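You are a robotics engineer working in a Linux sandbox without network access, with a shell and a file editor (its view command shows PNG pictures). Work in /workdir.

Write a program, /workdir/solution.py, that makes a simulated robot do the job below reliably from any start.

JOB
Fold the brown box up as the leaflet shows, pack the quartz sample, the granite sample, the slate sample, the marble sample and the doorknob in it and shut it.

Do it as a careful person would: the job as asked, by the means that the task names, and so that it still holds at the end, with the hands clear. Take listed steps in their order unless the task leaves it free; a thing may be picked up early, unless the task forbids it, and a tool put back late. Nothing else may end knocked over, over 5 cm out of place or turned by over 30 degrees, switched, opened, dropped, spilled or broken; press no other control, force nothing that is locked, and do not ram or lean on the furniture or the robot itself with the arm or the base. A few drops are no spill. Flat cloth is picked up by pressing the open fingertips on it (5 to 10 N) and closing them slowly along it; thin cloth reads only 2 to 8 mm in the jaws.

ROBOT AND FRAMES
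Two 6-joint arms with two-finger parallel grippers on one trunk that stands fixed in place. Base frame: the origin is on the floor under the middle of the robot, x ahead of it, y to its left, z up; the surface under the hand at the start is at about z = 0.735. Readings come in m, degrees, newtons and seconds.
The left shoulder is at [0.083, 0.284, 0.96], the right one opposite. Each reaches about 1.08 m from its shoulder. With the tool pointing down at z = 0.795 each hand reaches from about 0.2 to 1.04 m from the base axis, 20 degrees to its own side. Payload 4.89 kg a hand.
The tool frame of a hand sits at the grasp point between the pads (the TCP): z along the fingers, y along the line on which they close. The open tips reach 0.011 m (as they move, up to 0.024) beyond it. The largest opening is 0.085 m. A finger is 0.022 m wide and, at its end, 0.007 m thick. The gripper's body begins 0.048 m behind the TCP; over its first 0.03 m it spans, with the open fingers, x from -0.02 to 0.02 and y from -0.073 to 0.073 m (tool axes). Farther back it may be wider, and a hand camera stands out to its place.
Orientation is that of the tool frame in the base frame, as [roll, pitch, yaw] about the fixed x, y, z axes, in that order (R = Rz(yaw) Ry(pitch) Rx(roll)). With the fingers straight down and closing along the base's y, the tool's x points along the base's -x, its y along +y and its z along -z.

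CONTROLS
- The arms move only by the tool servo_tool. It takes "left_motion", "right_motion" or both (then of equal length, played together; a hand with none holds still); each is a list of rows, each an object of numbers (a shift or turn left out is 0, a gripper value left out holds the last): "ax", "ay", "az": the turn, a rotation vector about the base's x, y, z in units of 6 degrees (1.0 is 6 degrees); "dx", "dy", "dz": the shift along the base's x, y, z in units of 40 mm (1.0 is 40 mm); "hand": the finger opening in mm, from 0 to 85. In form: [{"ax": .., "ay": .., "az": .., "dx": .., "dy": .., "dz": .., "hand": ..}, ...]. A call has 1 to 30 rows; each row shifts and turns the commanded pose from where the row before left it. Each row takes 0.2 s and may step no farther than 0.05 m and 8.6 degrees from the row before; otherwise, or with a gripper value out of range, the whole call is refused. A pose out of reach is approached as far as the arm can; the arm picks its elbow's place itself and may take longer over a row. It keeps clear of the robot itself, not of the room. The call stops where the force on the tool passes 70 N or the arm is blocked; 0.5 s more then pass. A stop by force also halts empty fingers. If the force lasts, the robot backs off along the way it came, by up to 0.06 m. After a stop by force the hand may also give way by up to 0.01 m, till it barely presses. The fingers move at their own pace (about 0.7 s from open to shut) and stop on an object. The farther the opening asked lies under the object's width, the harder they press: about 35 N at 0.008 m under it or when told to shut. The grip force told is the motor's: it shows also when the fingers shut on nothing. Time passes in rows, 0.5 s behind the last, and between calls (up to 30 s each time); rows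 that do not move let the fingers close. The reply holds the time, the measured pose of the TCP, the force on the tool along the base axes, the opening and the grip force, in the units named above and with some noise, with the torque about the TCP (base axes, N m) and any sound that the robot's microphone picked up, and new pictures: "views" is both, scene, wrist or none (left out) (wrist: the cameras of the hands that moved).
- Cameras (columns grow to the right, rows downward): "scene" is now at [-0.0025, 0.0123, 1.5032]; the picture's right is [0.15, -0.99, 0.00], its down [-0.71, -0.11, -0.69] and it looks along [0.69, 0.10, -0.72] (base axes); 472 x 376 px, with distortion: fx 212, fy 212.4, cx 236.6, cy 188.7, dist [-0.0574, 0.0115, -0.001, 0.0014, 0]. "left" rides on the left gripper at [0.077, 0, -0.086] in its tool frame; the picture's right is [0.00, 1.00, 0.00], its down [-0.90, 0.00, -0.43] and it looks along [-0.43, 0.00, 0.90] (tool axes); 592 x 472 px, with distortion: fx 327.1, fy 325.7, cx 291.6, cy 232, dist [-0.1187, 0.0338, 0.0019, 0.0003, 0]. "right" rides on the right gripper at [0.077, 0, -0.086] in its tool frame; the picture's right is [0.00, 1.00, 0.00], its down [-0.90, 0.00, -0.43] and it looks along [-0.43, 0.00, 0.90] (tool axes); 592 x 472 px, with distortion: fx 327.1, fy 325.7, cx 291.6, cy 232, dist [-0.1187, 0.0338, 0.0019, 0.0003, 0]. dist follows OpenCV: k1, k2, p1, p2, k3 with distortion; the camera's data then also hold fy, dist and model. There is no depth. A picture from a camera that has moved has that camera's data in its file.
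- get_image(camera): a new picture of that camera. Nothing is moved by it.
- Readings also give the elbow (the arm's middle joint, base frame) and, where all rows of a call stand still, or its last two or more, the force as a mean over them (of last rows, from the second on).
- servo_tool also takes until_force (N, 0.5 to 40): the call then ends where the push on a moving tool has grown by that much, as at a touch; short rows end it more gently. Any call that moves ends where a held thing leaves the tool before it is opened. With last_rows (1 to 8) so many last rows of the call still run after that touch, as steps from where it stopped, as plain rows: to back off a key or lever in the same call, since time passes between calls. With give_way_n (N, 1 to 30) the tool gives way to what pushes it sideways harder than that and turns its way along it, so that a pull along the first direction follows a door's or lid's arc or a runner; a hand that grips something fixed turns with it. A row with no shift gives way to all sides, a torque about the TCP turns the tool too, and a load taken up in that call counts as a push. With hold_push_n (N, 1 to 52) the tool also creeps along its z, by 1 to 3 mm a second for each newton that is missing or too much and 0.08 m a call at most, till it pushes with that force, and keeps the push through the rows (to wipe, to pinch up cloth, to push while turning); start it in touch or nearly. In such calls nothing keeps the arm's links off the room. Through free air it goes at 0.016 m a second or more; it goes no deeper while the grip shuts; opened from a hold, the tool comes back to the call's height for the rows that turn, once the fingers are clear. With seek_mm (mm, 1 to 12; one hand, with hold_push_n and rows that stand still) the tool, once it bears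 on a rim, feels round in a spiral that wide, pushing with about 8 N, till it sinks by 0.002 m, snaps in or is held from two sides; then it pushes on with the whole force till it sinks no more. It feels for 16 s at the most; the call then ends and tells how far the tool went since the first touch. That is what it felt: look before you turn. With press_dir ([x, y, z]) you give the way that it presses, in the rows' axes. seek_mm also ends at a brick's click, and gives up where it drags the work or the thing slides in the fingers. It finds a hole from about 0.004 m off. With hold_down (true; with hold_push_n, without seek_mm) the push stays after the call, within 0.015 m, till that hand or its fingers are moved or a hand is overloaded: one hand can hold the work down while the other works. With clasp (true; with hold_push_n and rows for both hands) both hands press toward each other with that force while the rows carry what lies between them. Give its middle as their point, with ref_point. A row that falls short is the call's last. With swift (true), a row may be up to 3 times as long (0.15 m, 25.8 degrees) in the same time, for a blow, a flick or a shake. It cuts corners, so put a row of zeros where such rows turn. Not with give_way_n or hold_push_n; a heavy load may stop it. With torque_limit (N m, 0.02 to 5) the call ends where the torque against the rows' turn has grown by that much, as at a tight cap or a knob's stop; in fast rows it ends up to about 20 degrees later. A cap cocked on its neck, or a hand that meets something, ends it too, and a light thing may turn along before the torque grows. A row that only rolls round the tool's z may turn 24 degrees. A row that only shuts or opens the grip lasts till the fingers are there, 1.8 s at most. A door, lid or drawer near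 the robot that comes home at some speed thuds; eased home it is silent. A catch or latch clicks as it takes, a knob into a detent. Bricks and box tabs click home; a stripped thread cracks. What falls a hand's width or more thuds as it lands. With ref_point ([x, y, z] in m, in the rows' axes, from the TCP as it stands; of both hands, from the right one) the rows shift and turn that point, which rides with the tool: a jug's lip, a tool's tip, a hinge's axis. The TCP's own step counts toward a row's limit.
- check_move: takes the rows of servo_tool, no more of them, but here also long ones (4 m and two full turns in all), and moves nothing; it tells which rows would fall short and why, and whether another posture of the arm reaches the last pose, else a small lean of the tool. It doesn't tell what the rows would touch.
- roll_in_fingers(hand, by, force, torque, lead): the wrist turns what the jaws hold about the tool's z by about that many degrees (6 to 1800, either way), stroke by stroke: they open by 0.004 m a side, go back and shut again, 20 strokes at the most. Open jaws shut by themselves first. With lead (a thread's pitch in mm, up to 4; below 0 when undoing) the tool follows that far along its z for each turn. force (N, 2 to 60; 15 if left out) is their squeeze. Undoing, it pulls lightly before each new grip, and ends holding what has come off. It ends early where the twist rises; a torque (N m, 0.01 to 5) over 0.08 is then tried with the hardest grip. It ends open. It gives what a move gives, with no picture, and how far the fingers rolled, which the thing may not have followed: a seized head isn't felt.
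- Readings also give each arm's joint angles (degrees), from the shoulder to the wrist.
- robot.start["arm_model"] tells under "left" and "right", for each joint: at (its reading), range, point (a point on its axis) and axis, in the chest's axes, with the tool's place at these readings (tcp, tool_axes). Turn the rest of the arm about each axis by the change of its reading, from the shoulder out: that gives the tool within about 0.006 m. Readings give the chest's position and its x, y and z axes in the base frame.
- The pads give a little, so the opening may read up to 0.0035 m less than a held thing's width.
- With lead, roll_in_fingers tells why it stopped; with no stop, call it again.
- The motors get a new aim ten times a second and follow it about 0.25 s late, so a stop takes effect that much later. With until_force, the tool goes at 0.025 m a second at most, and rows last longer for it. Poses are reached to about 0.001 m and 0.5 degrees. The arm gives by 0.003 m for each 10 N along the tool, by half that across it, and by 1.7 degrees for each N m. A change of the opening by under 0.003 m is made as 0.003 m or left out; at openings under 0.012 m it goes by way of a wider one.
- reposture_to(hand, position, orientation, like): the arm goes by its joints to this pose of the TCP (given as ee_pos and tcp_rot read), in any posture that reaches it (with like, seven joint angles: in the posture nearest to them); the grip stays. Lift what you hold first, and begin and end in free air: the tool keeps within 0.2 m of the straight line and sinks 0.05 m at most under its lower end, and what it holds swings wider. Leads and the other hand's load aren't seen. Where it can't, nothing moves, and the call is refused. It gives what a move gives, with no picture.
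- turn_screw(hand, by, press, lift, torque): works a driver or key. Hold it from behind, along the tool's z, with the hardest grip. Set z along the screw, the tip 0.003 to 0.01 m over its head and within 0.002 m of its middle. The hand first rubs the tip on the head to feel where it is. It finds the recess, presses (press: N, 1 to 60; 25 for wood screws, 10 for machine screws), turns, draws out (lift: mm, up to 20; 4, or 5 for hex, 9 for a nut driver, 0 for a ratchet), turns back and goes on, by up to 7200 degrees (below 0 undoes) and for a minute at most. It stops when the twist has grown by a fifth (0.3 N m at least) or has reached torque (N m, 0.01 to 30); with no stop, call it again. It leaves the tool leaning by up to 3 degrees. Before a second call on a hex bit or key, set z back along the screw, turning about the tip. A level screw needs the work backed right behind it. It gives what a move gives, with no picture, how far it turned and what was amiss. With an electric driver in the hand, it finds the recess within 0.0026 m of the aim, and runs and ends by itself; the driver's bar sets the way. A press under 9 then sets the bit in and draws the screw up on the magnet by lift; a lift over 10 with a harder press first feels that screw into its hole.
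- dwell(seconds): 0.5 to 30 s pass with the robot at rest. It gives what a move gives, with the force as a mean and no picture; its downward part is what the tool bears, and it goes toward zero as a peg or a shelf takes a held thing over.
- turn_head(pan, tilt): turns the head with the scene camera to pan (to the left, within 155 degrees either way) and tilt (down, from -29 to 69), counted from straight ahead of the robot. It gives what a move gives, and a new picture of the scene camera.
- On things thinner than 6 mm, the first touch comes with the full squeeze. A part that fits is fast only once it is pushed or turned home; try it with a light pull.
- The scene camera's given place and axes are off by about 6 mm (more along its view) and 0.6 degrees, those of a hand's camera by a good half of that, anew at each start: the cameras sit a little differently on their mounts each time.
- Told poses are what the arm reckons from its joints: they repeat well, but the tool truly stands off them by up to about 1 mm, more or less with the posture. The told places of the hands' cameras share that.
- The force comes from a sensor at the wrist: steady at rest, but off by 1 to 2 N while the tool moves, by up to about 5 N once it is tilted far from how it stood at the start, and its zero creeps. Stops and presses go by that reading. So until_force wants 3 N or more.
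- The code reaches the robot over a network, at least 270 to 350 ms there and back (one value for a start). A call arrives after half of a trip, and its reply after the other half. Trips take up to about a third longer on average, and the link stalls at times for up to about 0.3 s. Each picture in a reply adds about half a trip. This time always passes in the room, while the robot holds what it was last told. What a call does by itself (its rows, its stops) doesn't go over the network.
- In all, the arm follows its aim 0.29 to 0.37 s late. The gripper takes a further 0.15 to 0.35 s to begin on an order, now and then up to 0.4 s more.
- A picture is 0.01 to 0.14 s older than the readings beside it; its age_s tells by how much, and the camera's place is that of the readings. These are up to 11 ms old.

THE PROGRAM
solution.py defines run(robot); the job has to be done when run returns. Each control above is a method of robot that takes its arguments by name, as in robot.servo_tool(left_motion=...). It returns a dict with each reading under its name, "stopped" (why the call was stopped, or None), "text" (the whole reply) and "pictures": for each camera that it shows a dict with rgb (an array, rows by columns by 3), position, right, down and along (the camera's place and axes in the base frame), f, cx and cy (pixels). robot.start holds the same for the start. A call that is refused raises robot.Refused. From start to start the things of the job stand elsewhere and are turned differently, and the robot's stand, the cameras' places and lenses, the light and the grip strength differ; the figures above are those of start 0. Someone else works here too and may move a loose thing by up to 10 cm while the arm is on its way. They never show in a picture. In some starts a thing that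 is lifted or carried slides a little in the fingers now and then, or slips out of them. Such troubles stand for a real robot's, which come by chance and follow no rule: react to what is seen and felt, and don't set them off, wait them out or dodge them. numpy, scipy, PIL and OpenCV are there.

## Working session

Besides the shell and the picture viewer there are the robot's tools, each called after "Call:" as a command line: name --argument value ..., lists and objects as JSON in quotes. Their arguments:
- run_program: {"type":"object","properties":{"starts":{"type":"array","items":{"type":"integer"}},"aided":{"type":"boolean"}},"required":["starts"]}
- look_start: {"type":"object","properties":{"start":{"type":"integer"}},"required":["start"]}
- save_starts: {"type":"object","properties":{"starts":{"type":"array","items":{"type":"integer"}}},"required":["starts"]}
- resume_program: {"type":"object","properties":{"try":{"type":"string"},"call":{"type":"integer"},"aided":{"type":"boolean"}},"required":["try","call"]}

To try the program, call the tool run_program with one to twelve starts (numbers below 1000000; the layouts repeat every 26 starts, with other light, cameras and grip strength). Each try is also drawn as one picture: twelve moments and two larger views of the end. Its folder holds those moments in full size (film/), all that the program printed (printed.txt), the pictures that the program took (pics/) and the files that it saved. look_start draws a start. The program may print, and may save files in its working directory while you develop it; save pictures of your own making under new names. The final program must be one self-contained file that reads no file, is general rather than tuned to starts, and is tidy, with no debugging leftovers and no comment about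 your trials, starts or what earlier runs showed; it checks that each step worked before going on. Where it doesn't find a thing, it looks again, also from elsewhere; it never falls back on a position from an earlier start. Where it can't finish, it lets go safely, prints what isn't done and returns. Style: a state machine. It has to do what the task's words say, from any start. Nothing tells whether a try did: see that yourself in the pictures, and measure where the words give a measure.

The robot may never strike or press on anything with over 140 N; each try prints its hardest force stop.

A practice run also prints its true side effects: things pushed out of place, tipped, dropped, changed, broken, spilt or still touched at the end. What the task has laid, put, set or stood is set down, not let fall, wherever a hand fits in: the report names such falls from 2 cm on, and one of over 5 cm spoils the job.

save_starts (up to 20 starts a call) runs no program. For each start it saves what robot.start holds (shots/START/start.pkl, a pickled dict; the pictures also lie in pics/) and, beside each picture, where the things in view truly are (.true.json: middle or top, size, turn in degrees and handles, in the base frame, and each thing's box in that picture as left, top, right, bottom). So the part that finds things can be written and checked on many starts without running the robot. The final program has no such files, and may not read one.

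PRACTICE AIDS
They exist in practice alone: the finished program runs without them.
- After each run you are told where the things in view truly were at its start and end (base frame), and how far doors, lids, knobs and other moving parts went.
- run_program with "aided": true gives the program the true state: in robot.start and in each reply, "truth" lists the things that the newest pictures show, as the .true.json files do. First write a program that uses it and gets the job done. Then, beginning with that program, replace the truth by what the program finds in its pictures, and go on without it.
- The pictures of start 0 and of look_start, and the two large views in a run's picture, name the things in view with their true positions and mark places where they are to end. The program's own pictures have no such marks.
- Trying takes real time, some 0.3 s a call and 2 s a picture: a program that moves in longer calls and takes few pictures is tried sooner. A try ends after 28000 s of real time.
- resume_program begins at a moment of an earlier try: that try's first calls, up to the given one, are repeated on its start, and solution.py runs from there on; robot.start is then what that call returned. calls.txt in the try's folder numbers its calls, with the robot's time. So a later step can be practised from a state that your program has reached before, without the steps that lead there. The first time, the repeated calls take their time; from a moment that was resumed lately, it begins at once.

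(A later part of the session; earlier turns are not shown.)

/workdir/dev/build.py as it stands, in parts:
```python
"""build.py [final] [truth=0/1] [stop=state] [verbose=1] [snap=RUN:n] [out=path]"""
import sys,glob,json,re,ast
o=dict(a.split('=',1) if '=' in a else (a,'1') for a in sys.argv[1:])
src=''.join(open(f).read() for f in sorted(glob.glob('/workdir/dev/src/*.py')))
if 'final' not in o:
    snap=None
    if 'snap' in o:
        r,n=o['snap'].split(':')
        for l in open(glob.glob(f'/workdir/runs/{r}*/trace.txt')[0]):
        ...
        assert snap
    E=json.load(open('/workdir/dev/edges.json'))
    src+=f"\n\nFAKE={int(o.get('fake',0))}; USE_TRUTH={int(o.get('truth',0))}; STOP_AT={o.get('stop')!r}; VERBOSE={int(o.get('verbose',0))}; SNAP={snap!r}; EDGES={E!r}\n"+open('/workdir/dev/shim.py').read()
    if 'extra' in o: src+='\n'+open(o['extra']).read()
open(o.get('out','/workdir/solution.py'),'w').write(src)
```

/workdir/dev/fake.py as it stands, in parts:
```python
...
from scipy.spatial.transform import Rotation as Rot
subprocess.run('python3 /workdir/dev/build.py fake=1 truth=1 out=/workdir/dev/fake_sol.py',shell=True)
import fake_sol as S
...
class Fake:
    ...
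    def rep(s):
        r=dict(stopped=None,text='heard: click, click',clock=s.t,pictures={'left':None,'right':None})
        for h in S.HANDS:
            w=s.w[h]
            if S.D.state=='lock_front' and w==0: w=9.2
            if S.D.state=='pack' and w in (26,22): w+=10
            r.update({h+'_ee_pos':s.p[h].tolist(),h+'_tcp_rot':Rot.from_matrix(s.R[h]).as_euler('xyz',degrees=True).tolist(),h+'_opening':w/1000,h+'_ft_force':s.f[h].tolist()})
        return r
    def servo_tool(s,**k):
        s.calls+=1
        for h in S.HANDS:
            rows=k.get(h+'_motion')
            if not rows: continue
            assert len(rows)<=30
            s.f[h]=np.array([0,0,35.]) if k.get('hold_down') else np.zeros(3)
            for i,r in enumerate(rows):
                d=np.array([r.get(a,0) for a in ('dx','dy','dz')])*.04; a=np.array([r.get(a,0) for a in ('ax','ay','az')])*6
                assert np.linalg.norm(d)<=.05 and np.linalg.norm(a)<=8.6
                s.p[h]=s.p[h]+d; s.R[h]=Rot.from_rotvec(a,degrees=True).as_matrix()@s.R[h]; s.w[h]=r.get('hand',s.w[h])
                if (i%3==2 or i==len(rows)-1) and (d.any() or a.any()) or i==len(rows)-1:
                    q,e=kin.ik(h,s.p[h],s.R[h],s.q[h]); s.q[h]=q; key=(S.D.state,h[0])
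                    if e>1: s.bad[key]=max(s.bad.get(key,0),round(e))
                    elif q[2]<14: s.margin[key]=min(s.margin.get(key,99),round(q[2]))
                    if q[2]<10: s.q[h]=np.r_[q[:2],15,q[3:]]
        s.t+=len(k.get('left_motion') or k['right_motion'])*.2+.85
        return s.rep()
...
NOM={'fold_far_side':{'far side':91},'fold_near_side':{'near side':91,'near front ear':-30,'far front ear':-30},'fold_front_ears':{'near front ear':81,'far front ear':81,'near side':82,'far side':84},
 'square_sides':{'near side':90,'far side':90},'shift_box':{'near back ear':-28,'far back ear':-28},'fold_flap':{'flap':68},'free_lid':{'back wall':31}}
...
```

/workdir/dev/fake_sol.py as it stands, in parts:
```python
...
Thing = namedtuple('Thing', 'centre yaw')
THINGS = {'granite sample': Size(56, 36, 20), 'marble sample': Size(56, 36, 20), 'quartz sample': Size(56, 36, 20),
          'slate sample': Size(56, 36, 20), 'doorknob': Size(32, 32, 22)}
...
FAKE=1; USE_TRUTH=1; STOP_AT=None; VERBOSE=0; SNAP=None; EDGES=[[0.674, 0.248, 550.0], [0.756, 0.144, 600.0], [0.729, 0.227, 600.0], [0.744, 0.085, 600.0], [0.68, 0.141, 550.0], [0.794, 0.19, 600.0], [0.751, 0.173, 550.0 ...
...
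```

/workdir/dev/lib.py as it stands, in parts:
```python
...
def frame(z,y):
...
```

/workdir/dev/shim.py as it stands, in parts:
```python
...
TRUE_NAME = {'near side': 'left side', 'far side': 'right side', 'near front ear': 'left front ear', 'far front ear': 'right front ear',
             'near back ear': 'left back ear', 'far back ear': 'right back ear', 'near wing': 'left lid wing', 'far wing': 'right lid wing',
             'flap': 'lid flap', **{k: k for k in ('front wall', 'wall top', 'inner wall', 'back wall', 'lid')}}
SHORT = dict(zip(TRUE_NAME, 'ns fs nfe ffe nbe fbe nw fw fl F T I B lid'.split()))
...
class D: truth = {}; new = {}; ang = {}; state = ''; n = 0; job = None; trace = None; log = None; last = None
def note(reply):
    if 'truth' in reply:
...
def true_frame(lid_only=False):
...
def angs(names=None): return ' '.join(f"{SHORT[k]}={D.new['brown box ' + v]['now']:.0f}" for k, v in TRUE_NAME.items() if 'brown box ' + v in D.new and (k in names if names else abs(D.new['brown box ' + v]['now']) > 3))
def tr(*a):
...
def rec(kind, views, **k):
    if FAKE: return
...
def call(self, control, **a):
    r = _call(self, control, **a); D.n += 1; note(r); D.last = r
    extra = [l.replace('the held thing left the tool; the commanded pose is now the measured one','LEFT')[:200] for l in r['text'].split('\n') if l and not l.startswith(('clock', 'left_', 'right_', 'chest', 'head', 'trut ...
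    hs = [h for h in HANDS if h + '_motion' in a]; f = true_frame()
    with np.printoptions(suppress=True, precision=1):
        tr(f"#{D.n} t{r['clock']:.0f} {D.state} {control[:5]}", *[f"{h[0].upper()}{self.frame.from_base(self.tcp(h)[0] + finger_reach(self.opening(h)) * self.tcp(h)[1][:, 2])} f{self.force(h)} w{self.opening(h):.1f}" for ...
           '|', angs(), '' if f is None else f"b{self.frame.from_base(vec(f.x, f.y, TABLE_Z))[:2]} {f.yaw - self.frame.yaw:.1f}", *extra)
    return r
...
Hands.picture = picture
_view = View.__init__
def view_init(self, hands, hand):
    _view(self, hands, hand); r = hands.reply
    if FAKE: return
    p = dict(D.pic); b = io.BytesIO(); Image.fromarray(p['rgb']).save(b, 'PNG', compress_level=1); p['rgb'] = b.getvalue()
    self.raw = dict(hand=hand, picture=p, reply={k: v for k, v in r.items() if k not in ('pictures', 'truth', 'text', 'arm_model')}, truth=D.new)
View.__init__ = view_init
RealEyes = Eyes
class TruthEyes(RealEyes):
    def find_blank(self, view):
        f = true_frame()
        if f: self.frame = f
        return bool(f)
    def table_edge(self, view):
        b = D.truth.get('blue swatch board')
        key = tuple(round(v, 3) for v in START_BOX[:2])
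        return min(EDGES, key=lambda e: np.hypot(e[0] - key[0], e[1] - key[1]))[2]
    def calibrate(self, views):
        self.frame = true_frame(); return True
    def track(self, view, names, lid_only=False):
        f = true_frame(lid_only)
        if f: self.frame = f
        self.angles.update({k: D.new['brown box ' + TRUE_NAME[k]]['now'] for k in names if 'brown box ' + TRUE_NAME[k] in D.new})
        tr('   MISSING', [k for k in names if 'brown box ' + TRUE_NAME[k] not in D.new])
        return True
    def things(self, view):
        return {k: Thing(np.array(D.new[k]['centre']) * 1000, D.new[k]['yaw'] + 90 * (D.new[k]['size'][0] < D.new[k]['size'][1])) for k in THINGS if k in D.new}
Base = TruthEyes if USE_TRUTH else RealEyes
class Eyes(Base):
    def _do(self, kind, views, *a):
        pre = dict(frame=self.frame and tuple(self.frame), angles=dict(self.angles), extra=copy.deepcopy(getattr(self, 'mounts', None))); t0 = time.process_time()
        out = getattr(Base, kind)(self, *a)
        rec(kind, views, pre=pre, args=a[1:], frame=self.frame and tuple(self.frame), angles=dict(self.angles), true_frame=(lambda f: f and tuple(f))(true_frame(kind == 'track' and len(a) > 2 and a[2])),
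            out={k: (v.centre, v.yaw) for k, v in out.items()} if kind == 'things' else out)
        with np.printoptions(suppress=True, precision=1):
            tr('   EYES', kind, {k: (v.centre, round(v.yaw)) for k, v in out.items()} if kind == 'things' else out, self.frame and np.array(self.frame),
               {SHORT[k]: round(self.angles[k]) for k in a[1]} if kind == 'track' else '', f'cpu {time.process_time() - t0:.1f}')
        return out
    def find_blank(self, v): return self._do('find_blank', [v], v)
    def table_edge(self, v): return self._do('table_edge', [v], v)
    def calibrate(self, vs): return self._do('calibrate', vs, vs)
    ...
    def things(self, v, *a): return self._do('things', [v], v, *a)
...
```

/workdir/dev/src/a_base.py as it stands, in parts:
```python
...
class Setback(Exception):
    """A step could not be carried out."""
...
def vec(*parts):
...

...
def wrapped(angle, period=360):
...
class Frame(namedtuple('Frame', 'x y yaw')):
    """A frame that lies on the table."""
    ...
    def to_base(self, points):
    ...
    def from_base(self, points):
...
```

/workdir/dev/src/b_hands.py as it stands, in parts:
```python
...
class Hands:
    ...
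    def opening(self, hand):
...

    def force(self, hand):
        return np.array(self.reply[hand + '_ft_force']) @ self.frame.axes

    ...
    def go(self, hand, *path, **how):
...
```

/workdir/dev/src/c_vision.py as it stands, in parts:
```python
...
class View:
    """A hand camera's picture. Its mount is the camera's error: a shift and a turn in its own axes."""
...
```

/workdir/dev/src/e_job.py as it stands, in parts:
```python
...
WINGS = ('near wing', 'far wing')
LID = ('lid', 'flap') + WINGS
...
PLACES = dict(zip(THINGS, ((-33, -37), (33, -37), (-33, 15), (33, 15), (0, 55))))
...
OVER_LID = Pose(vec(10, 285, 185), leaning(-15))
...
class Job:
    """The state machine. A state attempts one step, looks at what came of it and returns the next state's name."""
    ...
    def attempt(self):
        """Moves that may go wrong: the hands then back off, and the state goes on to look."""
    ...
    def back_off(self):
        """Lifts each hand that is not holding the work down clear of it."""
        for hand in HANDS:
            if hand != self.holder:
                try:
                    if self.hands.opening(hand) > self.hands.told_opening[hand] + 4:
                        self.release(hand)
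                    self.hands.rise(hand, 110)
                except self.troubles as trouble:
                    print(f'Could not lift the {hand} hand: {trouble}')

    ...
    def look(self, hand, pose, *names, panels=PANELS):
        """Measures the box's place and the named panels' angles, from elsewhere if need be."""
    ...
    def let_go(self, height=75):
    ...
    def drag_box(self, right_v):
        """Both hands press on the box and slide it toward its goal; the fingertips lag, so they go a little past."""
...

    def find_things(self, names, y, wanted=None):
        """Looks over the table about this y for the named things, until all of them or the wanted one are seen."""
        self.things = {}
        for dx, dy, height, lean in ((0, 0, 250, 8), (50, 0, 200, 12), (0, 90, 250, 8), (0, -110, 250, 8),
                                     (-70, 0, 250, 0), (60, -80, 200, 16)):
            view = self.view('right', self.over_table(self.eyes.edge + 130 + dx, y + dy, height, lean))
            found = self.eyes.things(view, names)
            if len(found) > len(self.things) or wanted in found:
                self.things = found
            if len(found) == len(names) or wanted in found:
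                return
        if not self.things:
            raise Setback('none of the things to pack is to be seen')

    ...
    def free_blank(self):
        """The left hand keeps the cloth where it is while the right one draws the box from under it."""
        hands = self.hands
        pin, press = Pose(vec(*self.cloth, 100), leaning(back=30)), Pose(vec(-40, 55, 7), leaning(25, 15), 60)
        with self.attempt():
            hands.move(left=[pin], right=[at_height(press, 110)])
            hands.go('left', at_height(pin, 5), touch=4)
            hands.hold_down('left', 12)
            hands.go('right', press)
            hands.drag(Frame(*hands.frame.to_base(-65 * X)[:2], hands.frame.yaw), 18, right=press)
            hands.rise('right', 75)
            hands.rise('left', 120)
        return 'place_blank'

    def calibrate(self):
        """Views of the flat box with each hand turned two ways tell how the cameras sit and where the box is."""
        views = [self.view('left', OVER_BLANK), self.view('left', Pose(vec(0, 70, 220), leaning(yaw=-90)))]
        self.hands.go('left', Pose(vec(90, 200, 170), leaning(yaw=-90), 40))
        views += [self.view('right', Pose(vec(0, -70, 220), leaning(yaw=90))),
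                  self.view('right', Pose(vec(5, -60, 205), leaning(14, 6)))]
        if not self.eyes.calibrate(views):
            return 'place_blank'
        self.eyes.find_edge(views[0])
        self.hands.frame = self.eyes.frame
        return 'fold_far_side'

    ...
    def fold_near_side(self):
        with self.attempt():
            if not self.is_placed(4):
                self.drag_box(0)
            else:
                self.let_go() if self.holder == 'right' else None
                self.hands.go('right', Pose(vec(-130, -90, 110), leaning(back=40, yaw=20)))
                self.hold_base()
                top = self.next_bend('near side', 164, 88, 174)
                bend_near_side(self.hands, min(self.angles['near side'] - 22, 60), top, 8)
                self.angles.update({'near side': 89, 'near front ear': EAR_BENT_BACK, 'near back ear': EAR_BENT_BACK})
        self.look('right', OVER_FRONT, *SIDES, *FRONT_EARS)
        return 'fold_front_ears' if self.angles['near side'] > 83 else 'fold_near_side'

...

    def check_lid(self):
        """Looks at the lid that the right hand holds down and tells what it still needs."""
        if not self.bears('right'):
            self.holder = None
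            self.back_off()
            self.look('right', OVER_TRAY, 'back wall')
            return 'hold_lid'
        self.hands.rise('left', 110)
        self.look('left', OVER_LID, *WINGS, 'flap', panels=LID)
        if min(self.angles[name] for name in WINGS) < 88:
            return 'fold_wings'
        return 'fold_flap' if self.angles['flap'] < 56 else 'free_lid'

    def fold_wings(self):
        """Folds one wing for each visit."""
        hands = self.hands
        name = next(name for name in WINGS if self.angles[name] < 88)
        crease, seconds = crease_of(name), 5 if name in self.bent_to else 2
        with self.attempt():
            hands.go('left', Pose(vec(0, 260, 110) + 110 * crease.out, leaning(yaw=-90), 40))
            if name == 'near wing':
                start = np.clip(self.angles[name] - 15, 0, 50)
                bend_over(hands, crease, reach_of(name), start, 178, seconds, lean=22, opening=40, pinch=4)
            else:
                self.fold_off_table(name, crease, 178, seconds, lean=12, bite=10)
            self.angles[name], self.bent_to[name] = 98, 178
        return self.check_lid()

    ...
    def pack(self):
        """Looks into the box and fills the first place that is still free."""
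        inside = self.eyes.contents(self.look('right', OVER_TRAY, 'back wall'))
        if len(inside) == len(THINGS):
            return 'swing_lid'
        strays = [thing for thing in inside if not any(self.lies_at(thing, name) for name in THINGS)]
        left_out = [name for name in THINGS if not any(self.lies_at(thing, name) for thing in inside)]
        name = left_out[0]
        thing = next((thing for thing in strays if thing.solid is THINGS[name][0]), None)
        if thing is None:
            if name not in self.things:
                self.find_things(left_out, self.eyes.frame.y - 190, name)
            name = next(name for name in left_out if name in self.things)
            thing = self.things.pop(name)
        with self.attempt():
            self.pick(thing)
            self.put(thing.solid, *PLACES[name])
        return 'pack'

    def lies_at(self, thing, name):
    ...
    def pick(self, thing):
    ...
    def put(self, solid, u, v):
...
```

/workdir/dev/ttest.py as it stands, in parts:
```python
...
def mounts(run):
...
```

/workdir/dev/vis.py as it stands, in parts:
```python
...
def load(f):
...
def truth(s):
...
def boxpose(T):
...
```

```bash
cd /workdir && python3 - <<'E'
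s=open('dev/src/e_job.py').read()
def rep(a,b):
    global s
    assert a in s, a
    s=s.replace(a,b)
rep("""                self.let_go() if self.holder == 'right' else None
""","""                if self.holder == 'right':
                    self.let_go()
""")
rep("""                self.drag_box(0)
                self.hands.go('left', OVER_LID)
""","""                self.drag_box(0)
""")
rep("    def check_lid(self):","    def check_lid(self, *names):")
rep("self.look('left', OVER_LID, *WINGS, 'flap', panels=LID)","self.look('left', OVER_LID, *names, panels=LID)")
rep("""self.bent_to[name] = 98, 178
        return self.check_lid()""","""self.bent_to[name] = 98, 178
        return self.check_lid(name)""")
rep("""lean=12, bite=10)
        return self.check_lid()""","""lean=12, bite=10)
        return self.check_lid('flap')""")
rep("if self.hands.opening(hand) > self.hands.told_opening[hand] + 4:","if self.hands.grips(hand):")
rep('''    def find_things(self, names, y, wanted=None):
        """Looks over the table about this y for the named things, until all of them or the wanted one are seen."""''','''    def find_things(self, names, y):
        """Looks over the table about this y for the named things, until one view shows them all."""''')
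rep('''            found = self.eyes.things(view, names)
            if len(found) > len(self.things) or wanted in found:
                self.things = found
            if len(found) == len(names) or wanted in found:
                return
        if not self.things:
            raise Setback('none of the things to pack is to be seen')''','''            self.things = max(self.things, self.eyes.things(view, names), key=len)
            if len(self.things) == len(names):
                return
        if not self.things:
            raise Setback('nothing is to be seen of the ' + ', the '.join(names))''')
rep('''        strays = [thing for thing in inside if not any(self.lies_at(thing, name) for name in THINGS)]
        left_out = [name for name in THINGS if not any(self.lies_at(thing, name) for thing in inside)]
        name = left_out[0]
        thing = next((thing for thing in strays if thing.solid is THINGS[name][0]), None)
        if thing is None:
            if name not in self.things:
                self.find_things(left_out, self.eyes.frame.y - 190, name)
            name = next(name for name in left_out if name in self.things)
            thing = self.things.pop(name)
        with self.attempt():
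            self.pick(thing)
            self.put(thing.solid, *PLACES[name])
''','''        left_out = [name for name in THINGS if not any(self.lies_at(thing, name) for thing in inside)]
        solid = THINGS[left_out[0]][0]
        alike = [name for name in left_out if THINGS[name][0] is solid]
        strays = [thing for thing in inside
                  if thing.solid is solid and not any(self.lies_at(thing, name) for name in THINGS)]
        if not strays and alike[0] not in self.things:
            self.find_things(alike, self.eyes.frame.y - 190)
        thing = strays[0] if strays else self.things.pop(next(name for name in alike if name in self.things))
        with self.attempt():
            self.pick(thing)
            self.put(solid, *PLACES[alike[0]])
''')
open('dev/src/e_job.py','w').write(s)
s=open('dev/src/b_hands.py').read()
rep('''    def force(self, hand):''','''    def grips(self, hand):
        return self.reply[hand + '_gripper_force'] > 10 and self.opening(hand) > 4

    def force(self, hand):''')
open('dev/src/b_hands.py','w').write(s)

s=open('dev/shim.py').read()
s=s[:s.index("_view = View.__init__")]+'''_view = View.__init__
def view_init(self, hand, picture, opening, mount):
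    if FAKE: return
    _view(self, hand, picture, opening, mount); r = D.job.hands.reply
    p = dict(picture); b = io.BytesIO(); Image.fromarray(p['rgb']).save(b, 'PNG', compress_level=1); p['rgb'] = b.getvalue()
    self.raw = dict(hand=hand, picture=p, reply={k: v for k, v in r.items() if k not in ('pictures', 'truth', 'text', 'arm_model')}, truth=D.new)
View.__init__ = view_init
def plain(x):
    if isinstance(x, Thing): return dict(solid=x.solid.width, frame=tuple(map(float, x.frame)), floor=x.floor, fit=float(x.fit), look=list(map(float, x.look)))
    if isinstance(x, dict): return {k: plain(v) for k, v in x.items()}
    if isinstance(x, list): return [plain(v) for v in x]
    if isinstance(x, View): return None
    return x
def show(t, name=''):
    c = [(np.hypot(*(1000 * np.array(v['centre'][:2]) - t.frame[:2])), k) for k, v in D.truth.items() if k in THINGS]
    err = f"{min(c)[1][:3]}{np.array(t.frame[:2]) - 1000 * np.array(D.truth[min(c)[1]]['centre'][:2])}" if c else ''
    return f"{name[:3]}:{np.array(t.frame)} z{t.floor:.0f} f{t.fit:.2f} {err};"
RealEyes = Eyes
def spy(kind):
    def f(self, *a):
        pre = dict(frame=self.frame and tuple(self.frame), angles=dict(self.angles), edge=self.edge, mounts=copy.deepcopy(self.mounts)); t0 = time.process_time()
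        out = getattr(RealEyes, kind)(self, *a)
        if FAKE: return out
        tf = true_frame(kind == 'track' and a[2] is LID); views = a[0] if kind == 'calibrate' else [a[0]]
        rec(kind, views, pre=pre, args=[tuple(x) if isinstance(x, (dict, tuple)) and not isinstance(x, Thing) else plain(x) for x in a[1:]], frame=self.frame and tuple(self.frame), angles=dict(self.angles), true_frame=tf and tuple(tf), out=plain(out), fit=self.fit)
        with np.printoptions(suppress=True, precision=1):
            if kind == 'things': txt = ' '.join(show(t, k) for k, t in out.items())
            elif kind == 'contents': txt = ' '.join(f"{self.frame.from_base(vec(*t.frame[:2], 0))[:2]} {wrapped(t.frame.yaw - self.frame.yaw, 180):.0f} f{t.fit:.2f};" for t in out)
            elif kind == 'closer': txt = out and show(out)
            elif kind == 'find_edge': txt = f'{out} {self.edge}'
            elif kind == 'cloth_on_blank': txt = out
            else:
                tru = lambda k: f"{D.new['brown box ' + TRUE_NAME[k]]['now']:.0f}" if 'brown box ' + TRUE_NAME[k] in D.new else '?'
                txt = f"{out} f{self.fit:.2f} {self.frame and np.array(self.frame)} err{tf and self.frame and np.array(self.frame) - tf} " + (' '.join(f'{SHORT[k]} {self.angles[k]:.0f}/{tru(k)}' for k in a[1]) if kind == 'track' else '')
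            tr('   EYES', kind, txt, f'cpu {time.process_time() - t0:.1f}')
        return out
    return f
Eyes = type('Eyes', (RealEyes,), {k: spy(k) for k in ('find_blank', 'find_edge', 'cloth_on_blank', 'calibrate', 'track', 'things', 'contents', 'closer')})
class Stop(BaseException): pass
_print = print
def print(*a, **k):
    _print(*a, **k)
    if 'file' not in k and not FAKE: tr('PRINT', *a)
def wrap(name):
    f = getattr(Job, name)
    def g(self):
        D.state = name
        if name == STOP_AT: raise Stop
        if not FAKE:
            e = self.eyes
            tr(f'== {name} n={D.n} SNAP', repr(dict(state=name, holder=self.holder, edge=e.edge and float(e.edge), goal_y=self.goal_y and float(self.goal_y), cloth=None if self.cloth is None else list(map(float, self.cloth)), frame=tuple(map(float, self.hands.frame)),
               angles={k: round(float(v), 1) for k, v in e.angles.items()}, things=plain(self.things), bent_to={k: float(v) for k, v in self.bent_to.items()}, visits=dict(self.visits), heard=self.hands.heard,
               told={k: float(v) for k, v in self.hands.told_opening.items()}, mounts={k: list(map(float, v)) for k, v in e.mounts.items()})))
        nxt = f(self)
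        if VERBOSE: print(f"#{D.n} {name}->{nxt} t{self.hands.reply['clock']:.0f}", angs())
        return nxt
    setattr(Job, name, g)
for _n in Job.STEPS: wrap(_n)
USUAL = dict(pack=6, place_blank=2, fold_front_ears=2, fold_back_ears=2, fold_wings=2)
def run(robot):
    note(robot.start)
    job = D.job = Job(robot)
    if SNAP:
        job.state = SNAP['state']; D.n = SNAP.get('n', 0); job.holder = SNAP['holder']; job.eyes.edge = SNAP['edge']; job.goal_y = SNAP['goal_y']; job.cloth = SNAP['cloth']; job.hands.frame = job.eyes.frame = Frame(*SNAP['frame']); job.eyes.angles.update(SNAP['angles'])
        job.things = {k: Thing(THINGS[k][0], Frame(*v['frame']), v['floor'], v['fit'], np.array(v['look'])) for k, v in SNAP['things'].items()}; job.bent_to = SNAP['bent_to']; job.visits.update(SNAP['visits']); job.visits[job.state] -= 1
        job.hands.told_opening.update(SNAP['told']); job.hands.heard += SNAP['heard']; job.eyes.mounts = {k: np.array(v) for k, v in SNAP['mounts'].items()}
    job.STEPS = {k: k for k in Job.STEPS}
    try: job.run()
    except Stop: pass
    print('END', f"t{job.hands.reply['clock']:.0f}", f'n{D.n}', angs(), {k: v for k, v in job.visits.items() if v > USUAL.get(k, 1)})
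'''
s=s.replace("""w{self.opening(h):.1f}" for h in hs]""","""w{self.opening(h):.1f}{'g' * int(self.grips(h))}" for h in hs]""")
open('dev/shim.py','w').write(s)

s=open('dev/build.py').read()
s=s.replace("    E=json.load(open('/workdir/dev/edges.json'))\n","").replace("USE_TRUTH={int(o.get('truth',0))}; ","").replace("; EDGES={E!r}","")
open('dev/build.py','w').write(s)

s=open('dev/fake.py').read()
s=s.replace("h+'_opening':w/1000,","h+'_opening':w/1000,h+'_gripper_force':0,")
s=s.replace("if S.D.state=='lock_front' and w==0: w=9.2","if S.D.state=='roll_front' and w==0: w=9.2")
s=s.replace("np.array([0,0,35.]) if k.get('hold_down')","np.array([0,0,35.]) if k.get('hold_down')")
s=s[:s.index("NOM=")]+'''NOM={'fold_far_side':{'far side':89},'fold_near_side':{'near side':93,'near front ear':-30,'far front ear':-30},'fold_front_ears':{'near side':82,'far side':84},
 'square_sides':{'near side':90,'far side':90},'shift_box':{'near back ear':-28,'far back ear':-28},'fold_flap':{'flap':68},'free_lid':{'back wall':31}}
ED=json.load(open('/workdir/dev/edges.json'))
def one(k):
    r=Fake(k); E=S.RealEyes; S.D.truth={}
    c,yaw=vis.boxpose({n:t for n,t in r.T.items() if 'centre' in t})
    def fb(self,v):
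        self.frame=S.Frame(c[0]*1000,c[1]*1000,np.degrees(yaw)) if S.D.state=='survey' else S.D.job.hands.frame; return True
    def track(self,v,names,panels): self.angles.update(NOM.get(S.D.state,{})); return True
    def fe(self,v): self.edge=ED[k][2]; return True
    def th(n): return S.Thing(S.THINGS[n][0],S.Frame(*(np.array(r.T[n]['centre'][:2])*1000),r.T[n]['yaw']+90*(r.T[n]['size'][0]<r.T[n]['size'][1])),8,1,0)
    E.find_blank=fb; E.track=track; E.calibrate=lambda s,v:True; E.find_edge=fe; E.closer=lambda s,v,t:t
    E.things=lambda s,v,names:{n:th(n) for n in names}
    E.cloth_on_blank=lambda s,v: np.array([165,190.]) if k in (5,6,10,17,22,24) and not S.D.job.visits['free_blank'] else None
    E.contents=lambda s,v:[S.Thing(S.THINGS[n][0],S.Frame(*s.frame.to_base(S.vec(*S.PLACES[n],0))[:2],0),1.5,1,0) for n in list(S.THINGS)[:S.D.job.visits['pack']-1]]
    op=S.peel; S.peel=lambda *a,**k:op(*a,**k) or True
    S.run(r); S.peel=op
    print(k,'edge',ED[k][2],'y',round(S.D.job.goal_y),'calls',r.calls,'pics',r.pics,'BAD',r.bad,'tight',r.margin,flush=True)
if __name__=='__main__':
    import os; os.chdir('/tmp')
    for k in sys.argv[1:]: one(int(k))
'''
open('dev/fake.py','w').write(s)
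E
timeout 500 python3 dev/fake.py 0 10 21
```

```text
The box is folded, packed and shut.
END t529 n267  {}
0 edge 550.0 y 132 calls 224 pics 39 BAD {} tight {}
The box is folded, packed and shut.
END t552 n544  {'place_blank': 3}
10 edge 650.0 y 132 calls 233 pics 40 BAD {('free_blank', 'r'): 13} tight {('free_blank', 'r'): 2}
The box is folded, packed and shut.
END t531 n811  {}
21 edge 700.0 y 69 calls 224 pics 39 BAD {} tight {}
```

```bash
cd /workdir && sed -i 's/Pose(vec(-40, 55, 7), leaning(25, 15), 60)/Pose(vec(-45, 45, 7), leaning(28, 20), 60)/' dev/src/e_job.py && python3 dev/build.py fake=1 out=/workdir/dev/fake_sol.py && sed -i "s/^subprocess.run.*$/if 'NB' not in __import__('os').environ: subprocess.run('python3 \/workdir\/dev\/build.py fake=1 out=\/workdir\/dev\/fake_sol.py',shell=True)/" dev/fake.py && (NB=1 timeout 560 python3 dev/fake.py 10 22 5 19 25 14 13 | grep edge & NB=1 timeout 560 python3 dev/fake.py 6 17 24 3 18 9 23 | grep edge; wait)
```

```text
6 edge 550.0 y 82 calls 233 pics 40 BAD {} tight {}
17 edge 600.0 y 67 calls 233 pics 40 BAD {} tight {}
24 edge 550.0 y 64 calls 233 pics 40 BAD {} tight {}
3 edge 600.0 y -27 calls 224 pics 39 BAD {} tight {}
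18 edge 650.0 y 82 calls 224 pics 39 BAD {} tight {}
9 edge 600.0 y -20 calls 224 pics 39 BAD {} tight {}
23 edge 650.0 y 124 calls 224 pics 39 BAD {} tight {}
10 edge 650.0 y 132 calls 233 pics 40 BAD {} tight {}
22 edge 600.0 y 121 calls 233 pics 40 BAD {} tight {}
5 edge 600.0 y 82 calls 233 pics 40 BAD {} tight {}
19 edge 650.0 y 174 calls 224 pics 39 BAD {('calibrate', 'r'): 2} tight {}
25 edge 650.0 y 132 calls 224 pics 39 BAD {} tight {}
14 edge 700.0 y 73 calls 224 pics 39 BAD {} tight {}
13 edge 650.0 y 32 calls 224 pics 39 BAD {} tight {}
```

```bash
cd /workdir && sed -i 's/Pose(vec(0, -70, 220), leaning(yaw=90))/Pose(vec(0, -70, 220), leaning(back=5, yaw=90))/' dev/src/e_job.py
python3 dev/build.py stop=fold_far_side
```

```text
(no output)
```

Call:
run_program --starts '[5,10,24,22]' --aided true

```text
start 5: the program ran to its end; ended at 114 s after 49 calls; force stops 0; side effects: none; picture: runs/031_start5/film.png
truly, at the start (base frame, m): brown box middle [0.794, 0.19, 0.738], turned -8.0 degrees; quartz sample middle [0.72, -0.141, 0.753], turned -90.0 degrees; brown box inside top [0.794, 0.192, 0.74], turned -8.0 degrees; granite sample middle [0.72, -0.073, 0.753], turned -90.0 degrees; slate sample middle [0.806, -0.141, 0.753], turned -90.0 degrees; marble sample middle [0.806, -0.073, 0.753], turned -90.0 degrees; doorknob middle [0.882, -0.107, 0.754], turned -90.0 degrees; brown box left side middle [0.694, 0.205, 0.737], turned to 0.1 degrees (shut 90.0, open 0.0); brown box left front ear middle [0.679, 0.099, 0.737], turned to 0.1 degrees (shut 90.0, open 0.0); brown box left back ear middle [0.71, 0.309, 0.737], turned to -0.0 degrees (shut 90.0, open 0.0); blue swatch board middle [0.8, -0.107, 0.739],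 turned -90.0 degrees; brown box front wall middle [0.779, 0.086, 0.738], turned to -0.1 degrees (shut 90.0, open 0.0); brown box wall top middle [0.775, 0.059, 0.738], turned to -0.0 degrees (shut 90.0, open 0.0); brown box inner wall middle [0.771, 0.032, 0.738], turned to -0.0 degrees (shut 90.0, open 0.0); brown box back wall middle [0.809, 0.295, 0.738], turned to -0.2 degrees (shut 90.0, open 0.0); brown box left lid wing middle [0.734, 0.411, 0.737], turned to 0.0 degrees (shut 90.0, open 0.0)
truly, at the end (base frame, m): brown box middle [0.666, 0.231, 0.737], turned -7.0 degrees; quartz sample middle [0.72, -0.141, 0.753], turned -90.0 degrees; brown box inside top [0.666, 0.233, 0.738], turned -7.0 degrees; granite sample middle [0.72, -0.073, 0.753], turned -90.0 degrees; slate sample middle [0.806, -0.141, 0.753], turned -90.0 degrees; marble sample middle [0.806, -0.073, 0.753], turned -90.0 degrees; doorknob middle [0.882, -0.107, 0.754], turned -90.0 degrees; blue swatch board middle [0.8, -0.107, 0.739], turned -90.0 degrees; brown box back wall middle [0.68, 0.336, 0.737], turned to -0.0 degrees (shut 90.0, open 0.0); brown box right back ear middle [0.779, 0.323, 0.74], turned to 5.6 degrees (shut 90.0, open 0.0); brown box left back ear middle [0.58, 0.349, 0.737], turned to 0.0 degrees (shut 90.0, open 0.0); brown box left side middle [0.566, 0.244, 0.737], turned to 0.7 degrees (shut 90.0, open 0.0); brown box right side middle [0.766, 0.218, 0.738], turned to 1.8 degrees (shut 90.0, open 0.0); brown box lid middle [0.693, 0.436, 0.737], turned to 0.0 degrees (shut 90.0, open 0.0); brown box inner wall middle [0.645, 0.073, 0.737], turned to -0.0 degrees (shut 90.0, open 0.0); brown box front wall middle [0.652, 0.127, 0.737], turned to 0.0 degrees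 (shut 90.0, open 0.0)
truly, parts that move: brown box left side turns from 90 (shut) to 0 (open) degrees: 0.1 at the start, 0.1 to 0.7 on the way, 0.7 at the end; brown box left front ear turns from 90 (shut) to 0 (open) degrees: 0.1 at the start, 0.1 to 0.1 on the way, 0.1 at the end; brown box left back ear turns from 90 (shut) to 0 (open) degrees: -0 at the start, -0 to -0 on the way, 0 at the end; brown box front wall turns from 90 (shut) to 0 (open) degrees: -0.1 at the start, -0.1 to 0.2 on the way, 0 at the end; brown box wall top turns from 90 (shut) to 0 (open) degrees: -0 at the start, -0 to -0 on the way, -0 at the end; brown box inner wall turns from 90 (shut) to 0 (open) degrees: -0 at the start, -0 to -0 on the way, -0 at the end; brown box back wall turns from 90 (shut) to 0 (open) degrees: -0.2 at the start, -0.2 to 0.5 on the way, -0 at the end; brown box left lid wing turns from 90 (shut) to 0 (open) degrees: 0 at the start, 0 to 0 on the way, 0 at the end
Trouble while trying to free_blank: stopped in row 1 (left hand): the arm was blocked (arm near the other arm); the commanded pose is now the measured one
Trouble while trying to free_blank: stopped in row 1 (left hand): the arm was blocked (arm near the other arm); the commanded pose is now the measured one
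Trouble while trying to free_blank: stopped in row 1 (left hand): the arm was blocked (arm near the other arm); the commanded pose is now the measured one
Could not free_blank: it does not come right.
Not done: free_blank; place_blank; calibrate; fold_far_side; fold_near_side; fold_front_ears; square_sides; raise_front; roll_front; lock_front; shift_box; fold_back_ears; raise_back; hold_lid; fold_wings; fold_flap; free_lid; pack; swing_lid; shut_lid; slide_back.
END t114 n49 fbe=6 {'place_blank': 6, 'free_blank': 6}

start 10: the program ran to its end; ended at 113 s after 49 calls; force stops 0; side effects: none; picture: runs/031_start10/film.png
truly, at the start (base frame, m): brown box middle [0.869, 0.236, 0.738], turned -5.0 degrees; quartz sample middle [0.77, -0.091, 0.753], turned -90.0 degrees; brown box inside top [0.869, 0.237, 0.74], turned -5.0 degrees; granite sample middle [0.77, -0.023, 0.753], turned -90.0 degrees; slate sample middle [0.856, -0.091, 0.753], turned -90.0 degrees; marble sample middle [0.856, -0.023, 0.753], turned -90.0 degrees; doorknob middle [0.932, -0.057, 0.754], turned -90.0 degrees; brown box left side middle [0.768, 0.245, 0.737], turned to 0.2 degrees (shut 90.0, open 0.0); brown box left back ear middle [0.779, 0.35, 0.738], turned to -0.0 degrees (shut 90.0, open 0.0); brown box left front ear middle [0.759, 0.138, 0.737], turned to 0.5 degrees (shut 90.0, open 0.0); brown box left lid wing middle [0.798, 0.453, 0.737], turned to 0.0 degrees (shut 90.0, open 0.0); brown box back wall middle [0.879, 0.341, 0.739], turned to -0.7 degrees (shut 90.0, open 0.0); brown box front wall middle [0.859, 0.13, 0.738], turned to 0.3 degrees (shut 90.0, open 0.0); brown box wall top middle [0.856, 0.103, 0.737], turned to 0.0 degrees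 (shut 90.0, open 0.0); brown box inner wall middle [0.854, 0.076, 0.737], turned to 0.0 degrees (shut 90.0, open 0.0); blue swatch board middle [0.85, -0.057, 0.739], turned -90.0 degrees
truly, at the end (base frame, m): brown box middle [0.742, 0.272, 0.737], turned -4.0 degrees; quartz sample middle [0.77, -0.091, 0.753], turned -90.0 degrees; brown box inside top [0.742, 0.274, 0.739], turned -4.0 degrees; granite sample middle [0.77, -0.023, 0.753], turned -90.0 degrees; slate sample middle [0.856, -0.091, 0.753], turned -90.0 degrees; marble sample middle [0.856, -0.023, 0.753], turned -90.0 degrees; doorknob middle [0.932, -0.057, 0.754], turned -90.0 degrees; blue swatch board middle [0.85, -0.057, 0.739], turned -90.0 degrees; brown box back wall middle [0.749, 0.377, 0.737], turned to -0.0 degrees (shut 90.0, open 0.0); brown box left back ear middle [0.649, 0.384, 0.737], turned to 0.1 degrees (shut 90.0, open 0.0); brown box right back ear middle [0.849, 0.37, 0.74], turned to 1.5 degrees (shut 90.0, open 0.0); brown box left side middle [0.641, 0.279, 0.737], turned to 0.8 degrees (shut 90.0, open 0.0); brown box right side middle [0.842, 0.265, 0.739], turned to 1.9 degrees (shut 90.0, open 0.0); brown box lid middle [0.756, 0.478, 0.737], turned to -0.0 degrees (shut 90.0, open 0.0); brown box inner wall middle [0.731, 0.112, 0.737], turned to 0.0 degrees (shut 90.0, open 0.0); brown box front wall middle [0.734, 0.166, 0.737], turned to 0.0 degrees (shut 90.0, open 0.0)
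truly, parts that move: brown box left side turns from 90 (shut) to 0 (open) degrees: 0.2 at the start, 0.2 to 0.9 on the way, 0.8 at the end; brown box left back ear turns from 90 (shut) to 0 (open) degrees: -0 at the start, -0 to 0.1 on the way, 0.1 at the end; brown box left front ear turns from 90 (shut) to 0 (open) degrees: 0.5 at the start, 0.5 to 0.5 on the way, 0.5 at the end; brown box left lid wing turns from 90 (shut) to 0 (open) degrees: 0 at the start, 0 to 0 on the way, 0 at the end; brown box back wall turns from 90 (shut) to 0 (open) degrees: -0.7 at the start, -0.7 to 0.5 on the way, -0 at the end; brown box front wall turns from 90 (shut) to 0 (open) degrees: 0.3 at the start, 0 to 0.3 on the way, 0 at the end; brown box wall top turns from 90 (shut) to 0 (open) degrees: 0 at the start, 0 to 0 on the way, 0 at the end; brown box inner wall turns from 90 (shut) to 0 (open) degrees: 0 at the start, 0 to 0 on the way, 0 at the end
Trouble while trying to free_blank: stopped in row 1 (left hand): the arm was blocked (arm near the other arm); the commanded pose is now the measured one
Trouble while trying to free_blank: stopped in row 1 (left hand): the arm was blocked (arm near the other arm); the commanded pose is now the measured one
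Trouble while trying to free_blank: stopped in row 1 (left hand): the arm was blocked (arm near the other arm); the commanded pose is now the measured one
Could not free_blank: it does not come right.
Not done: free_blank; place_blank; calibrate; fold_far_side; fold_near_side; fold_front_ears; square_sides; raise_front; roll_front; lock_front; shift_box; fold_back_ears; raise_back; hold_lid; fold_wings; fold_flap; free_lid; pack; swing_lid; shut_lid; slide_back.
END t113 n49  {'place_blank': 6, 'free_blank': 6}

start 24: the program ran to its end; ended at 122 s after 46 calls; force stops 0; side effects: none; picture: runs/031_start24/film.png
truly, at the start (base frame, m): brown box middle [0.698, 0.205, 0.737], turned -31.0 degrees; quartz sample middle [0.647, -0.171, 0.753], turned -82.0 degrees; brown box inside top [0.698, 0.206, 0.738], turned -31.0 degrees; granite sample middle [0.637, -0.104, 0.753], turned -82.0 degrees; slate sample middle [0.732, -0.159, 0.753], turned -82.0 degrees; marble sample middle [0.722, -0.091, 0.753], turned -82.0 degrees; doorknob middle [0.802, -0.114, 0.754], turned -82.0 degrees; brown box left front ear middle [0.556, 0.163, 0.737], turned to 0.0 degrees (shut 90.0, open 0.0); brown box left side middle [0.611, 0.256, 0.737], turned to 0.1 degrees (shut 90.0, open 0.0); blue swatch board middle [0.721, -0.126, 0.739], turned -82.0 degrees; brown box front wall middle [0.644, 0.114, 0.737], turned to -0.0 degrees (shut 90.0, open 0.0); brown box wall top middle [0.63, 0.09, 0.737], turned to 0.0 degrees (shut 90.0, open 0.0); brown box inner wall middle [0.616, 0.067, 0.737], turned to 0.0 degrees (shut 90.0, open 0.0); brown box left back ear middle [0.665, 0.346, 0.737], turned to 0.0 degrees (shut 90.0, open 0.0);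 brown box back wall middle [0.751, 0.296, 0.737], turned to 0.5 degrees (shut 90.0, open 0.0); brown box right front ear middle [0.73, 0.061, 0.737], turned to -0.0 degrees (shut 90.0, open 0.0)
truly, at the end (base frame, m): brown box middle [0.588, 0.324, 0.737], turned -61.0 degrees; quartz sample middle [0.647, -0.171, 0.753], turned -82.0 degrees; brown box inside top [0.589, 0.325, 0.738], turned -61.0 degrees; granite sample middle [0.637, -0.104, 0.753], turned -82.0 degrees; slate sample middle [0.732, -0.159, 0.753], turned -82.0 degrees; marble sample middle [0.722, -0.091, 0.753], turned -82.0 degrees; doorknob middle [0.802, -0.114, 0.754], turned -82.0 degrees; blue swatch board middle [0.721, -0.126, 0.739], turned -82.0 degrees; brown box right lid wing middle [0.815, 0.346, 0.739], turned to 0.5 degrees (shut 90.0, open 0.0); brown box right back ear middle [0.728, 0.287, 0.738], turned to 0.0 degrees (shut 90.0, open 0.0); small blue t-shirt middle [0.943, 0.32, 0.759], its own corners (two of the hem, then the upper outer ends) [[0.867, 0.277, 0.737], [0.956, 0.261, 0.736], [1.034, 0.268, 0.739], [0.868, 0.403, 0.753]], the middle of its top edge [1.019, 0.392, 0.745], 24% lying open; brown box lid middle [0.768, 0.424, 0.739], turned to 0.2 degrees (shut 90.0, open 0.0); brown box back wall middle [0.68, 0.375, 0.738], turned to -0.0 degrees (shut 90.0, open 0.0); sample box leaflet middle [0.97, -0.082, 0.877], turned -90.0 degrees; brown box lid flap middle [0.852, 0.47, 0.74], turned to -0.0 degrees (shut 90.0, open 0.0); brown box right side middle [0.636, 0.236, 0.737], turned to 0.0 degrees (shut 90.0, open 0.0)
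truly, parts that move: brown box left front ear turns from 90 (shut) to 0 (open) degrees: 0 at the start, 0 to 0 on the way, 0 at the end; brown box left side turns from 90 (shut) to 0 (open) degrees: 0.1 at the start, 0.1 to 0.1 on the way, 0.1 at the end; brown box front wall turns from 90 (shut) to 0 (open) degrees: -0 at the start, -0.1 to 0.1 on the way, -0.1 at the end; brown box wall top turns from 90 (shut) to 0 (open) degrees: 0 at the start, 0 to 0 on the way, -0 at the end; brown box inner wall turns from 90 (shut) to 0 (open) degrees: 0 at the start, 0 to 0 on the way, -0 at the end; brown box left back ear turns from 90 (shut) to 0 (open) degrees: 0 at the start, 0 to 0.1 on the way, 0.1 at the end; brown box back wall turns from 90 (shut) to 0 (open) degrees: 0.5 at the start, -5.9 to 0.5 on the way, -0 at the end; brown box right front ear turns from 90 (shut) to 0 (open) degrees: -0 at the start, -0 to -0 on the way, 0 at the end
Could not survey: no flat box is to be seen on a table.
Not done: survey; free_blank; place_blank; calibrate; fold_far_side; fold_near_side; fold_front_ears; square_sides; raise_front; roll_front; lock_front; shift_box; fold_back_ears; raise_back; hold_lid; fold_wings; fold_flap; free_lid; pack; swing_lid; shut_lid; slide_back.
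END t122 n46  {'survey': 2, 'place_blank': 4, 'free_blank': 3}

start 22: the program ran to its end; ended at 123 s after 58 calls; force stops 0; side effects: none; picture: runs/031_start22/film.png
truly, at the start (base frame, m): brown box middle [0.815, 0.239, 0.738], turned -11.0 degrees; quartz sample middle [0.715, -0.111, 0.753], turned -84.0 degrees; brown box inside top [0.816, 0.241, 0.74], turned -11.0 degrees; granite sample middle [0.708, -0.044, 0.753], turned -84.0 degrees; slate sample middle [0.801, -0.102, 0.753], turned -84.0 degrees; marble sample middle [0.794, -0.034, 0.753], turned -84.0 degrees; doorknob middle [0.873, -0.06, 0.754], turned -84.0 degrees; brown box left side middle [0.717, 0.259, 0.737], turned to 0.2 degrees (shut 90.0, open 0.0); brown box left back ear middle [0.737, 0.362, 0.739], turned to -0.0 degrees (shut 90.0, open 0.0); brown box left front ear middle [0.696, 0.154, 0.737], turned to 0.6 degrees (shut 90.0, open 0.0); brown box left lid wing middle [0.768, 0.462, 0.737], turned to -0.0 degrees (shut 90.0, open 0.0); brown box back wall middle [0.836, 0.343, 0.739], turned to -0.9 degrees (shut 90.0, open 0.0); brown box front wall middle [0.795, 0.135, 0.737], turned to 0.4 degrees (shut 90.0, open 0.0); brown box lid middle [0.856, 0.442, 0.738], turned to -0.3 degrees (shut 90.0, open 0.0); brown box wall top middle [0.789, 0.109, 0.737], turned to 0.1 degrees (shut 90.0, open 0.0); brown box inner wall middle [0.784, 0.082, 0.737], turned to 0.1 degrees (shut 90.0, open 0.0)
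truly, at the end (base frame, m): brown box middle [0.815, 0.239, 0.738], turned -11.0 degrees; quartz sample middle [0.715, -0.111, 0.753], turned -84.0 degrees; brown box inside top [0.816, 0.241, 0.74], turned -11.0 degrees; granite sample middle [0.708, -0.044, 0.753], turned -84.0 degrees; slate sample middle [0.801, -0.102, 0.753], turned -84.0 degrees; marble sample middle [0.794, -0.034, 0.753], turned -84.0 degrees; doorknob middle [0.873, -0.06, 0.754], turned -84.0 degrees; blue swatch board middle [0.791, -0.069, 0.739], turned -84.0 degrees; brown box back wall middle [0.836, 0.343, 0.739], turned to -0.9 degrees (shut 90.0, open 0.0); brown box left back ear middle [0.737, 0.362, 0.739], turned to -0.0 degrees (shut 90.0, open 0.0); brown box right back ear middle [0.935, 0.323, 0.74], turned to -0.4 degrees (shut 90.0, open 0.0); brown box left side middle [0.717, 0.259, 0.737], turned to 0.2 degrees (shut 90.0, open 0.0); brown box right side middle [0.914, 0.22, 0.739], turned to 0.3 degrees (shut 90.0, open 0.0); brown box lid middle [0.856, 0.442, 0.738], turned to -0.3 degrees (shut 90.0, open 0.0); brown box front wall middle [0.795, 0.135, 0.737], turned to 0.4 degrees (shut 90.0, open 0.0); brown box left lid wing middle [0.768, 0.462, 0.737], turned to -0.0 degrees (shut 90.0, open 0.0)
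truly, parts that move: brown box left side turns from 90 (shut) to 0 (open) degrees: 0.2 at the start, 0.2 to 0.2 on the way, 0.2 at the end; brown box left back ear turns from 90 (shut) to 0 (open) degrees: -0 at the start, -0 to -0 on the way, -0 at the end; brown box left front ear turns from 90 (shut) to 0 (open) degrees: 0.6 at the start, 0.6 to 0.6 on the way, 0.6 at the end; brown box left lid wing turns from 90 (shut) to 0 (open) degrees: -0 at the start, -0 to -0 on the way, -0 at the end; brown box back wall turns from 90 (shut) to 0 (open) degrees: -0.9 at the start, -0.9 to -0.9 on the way, -0.9 at the end; brown box front wall turns from 90 (shut) to 0 (open) degrees: 0.4 at the start, 0.4 to 0.4 on the way, 0.4 at the end; brown box lid turns from 90 (shut) to 0 (open) degrees: -0.3 at the start, -0.3 to -0.3 on the way, -0.3 at the end; brown box wall top turns from 90 (shut) to 0 (open) degrees: 0.1 at the start, 0.1 to 0.1 on the way, 0.1 at the end
Trouble while trying to free_blank: out of reach
Trouble while trying to free_blank: out of reach
Trouble while trying to free_blank: out of reach
Trouble while trying to free_blank: out of reach
Trouble while trying to free_blank: out of reach
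Could not free_blank: it does not come right.
Not done: free_blank; place_blank; calibrate; fold_far_side; fold_near_side; fold_front_ears; square_sides; raise_front; roll_front; lock_front; shift_box; fold_back_ears; raise_back; hold_lid; fold_wings; fold_flap; free_lid; pack; swing_lid; shut_lid; slide_back.
END t123 n58  {'place_blank': 6, 'free_blank': 6}
```

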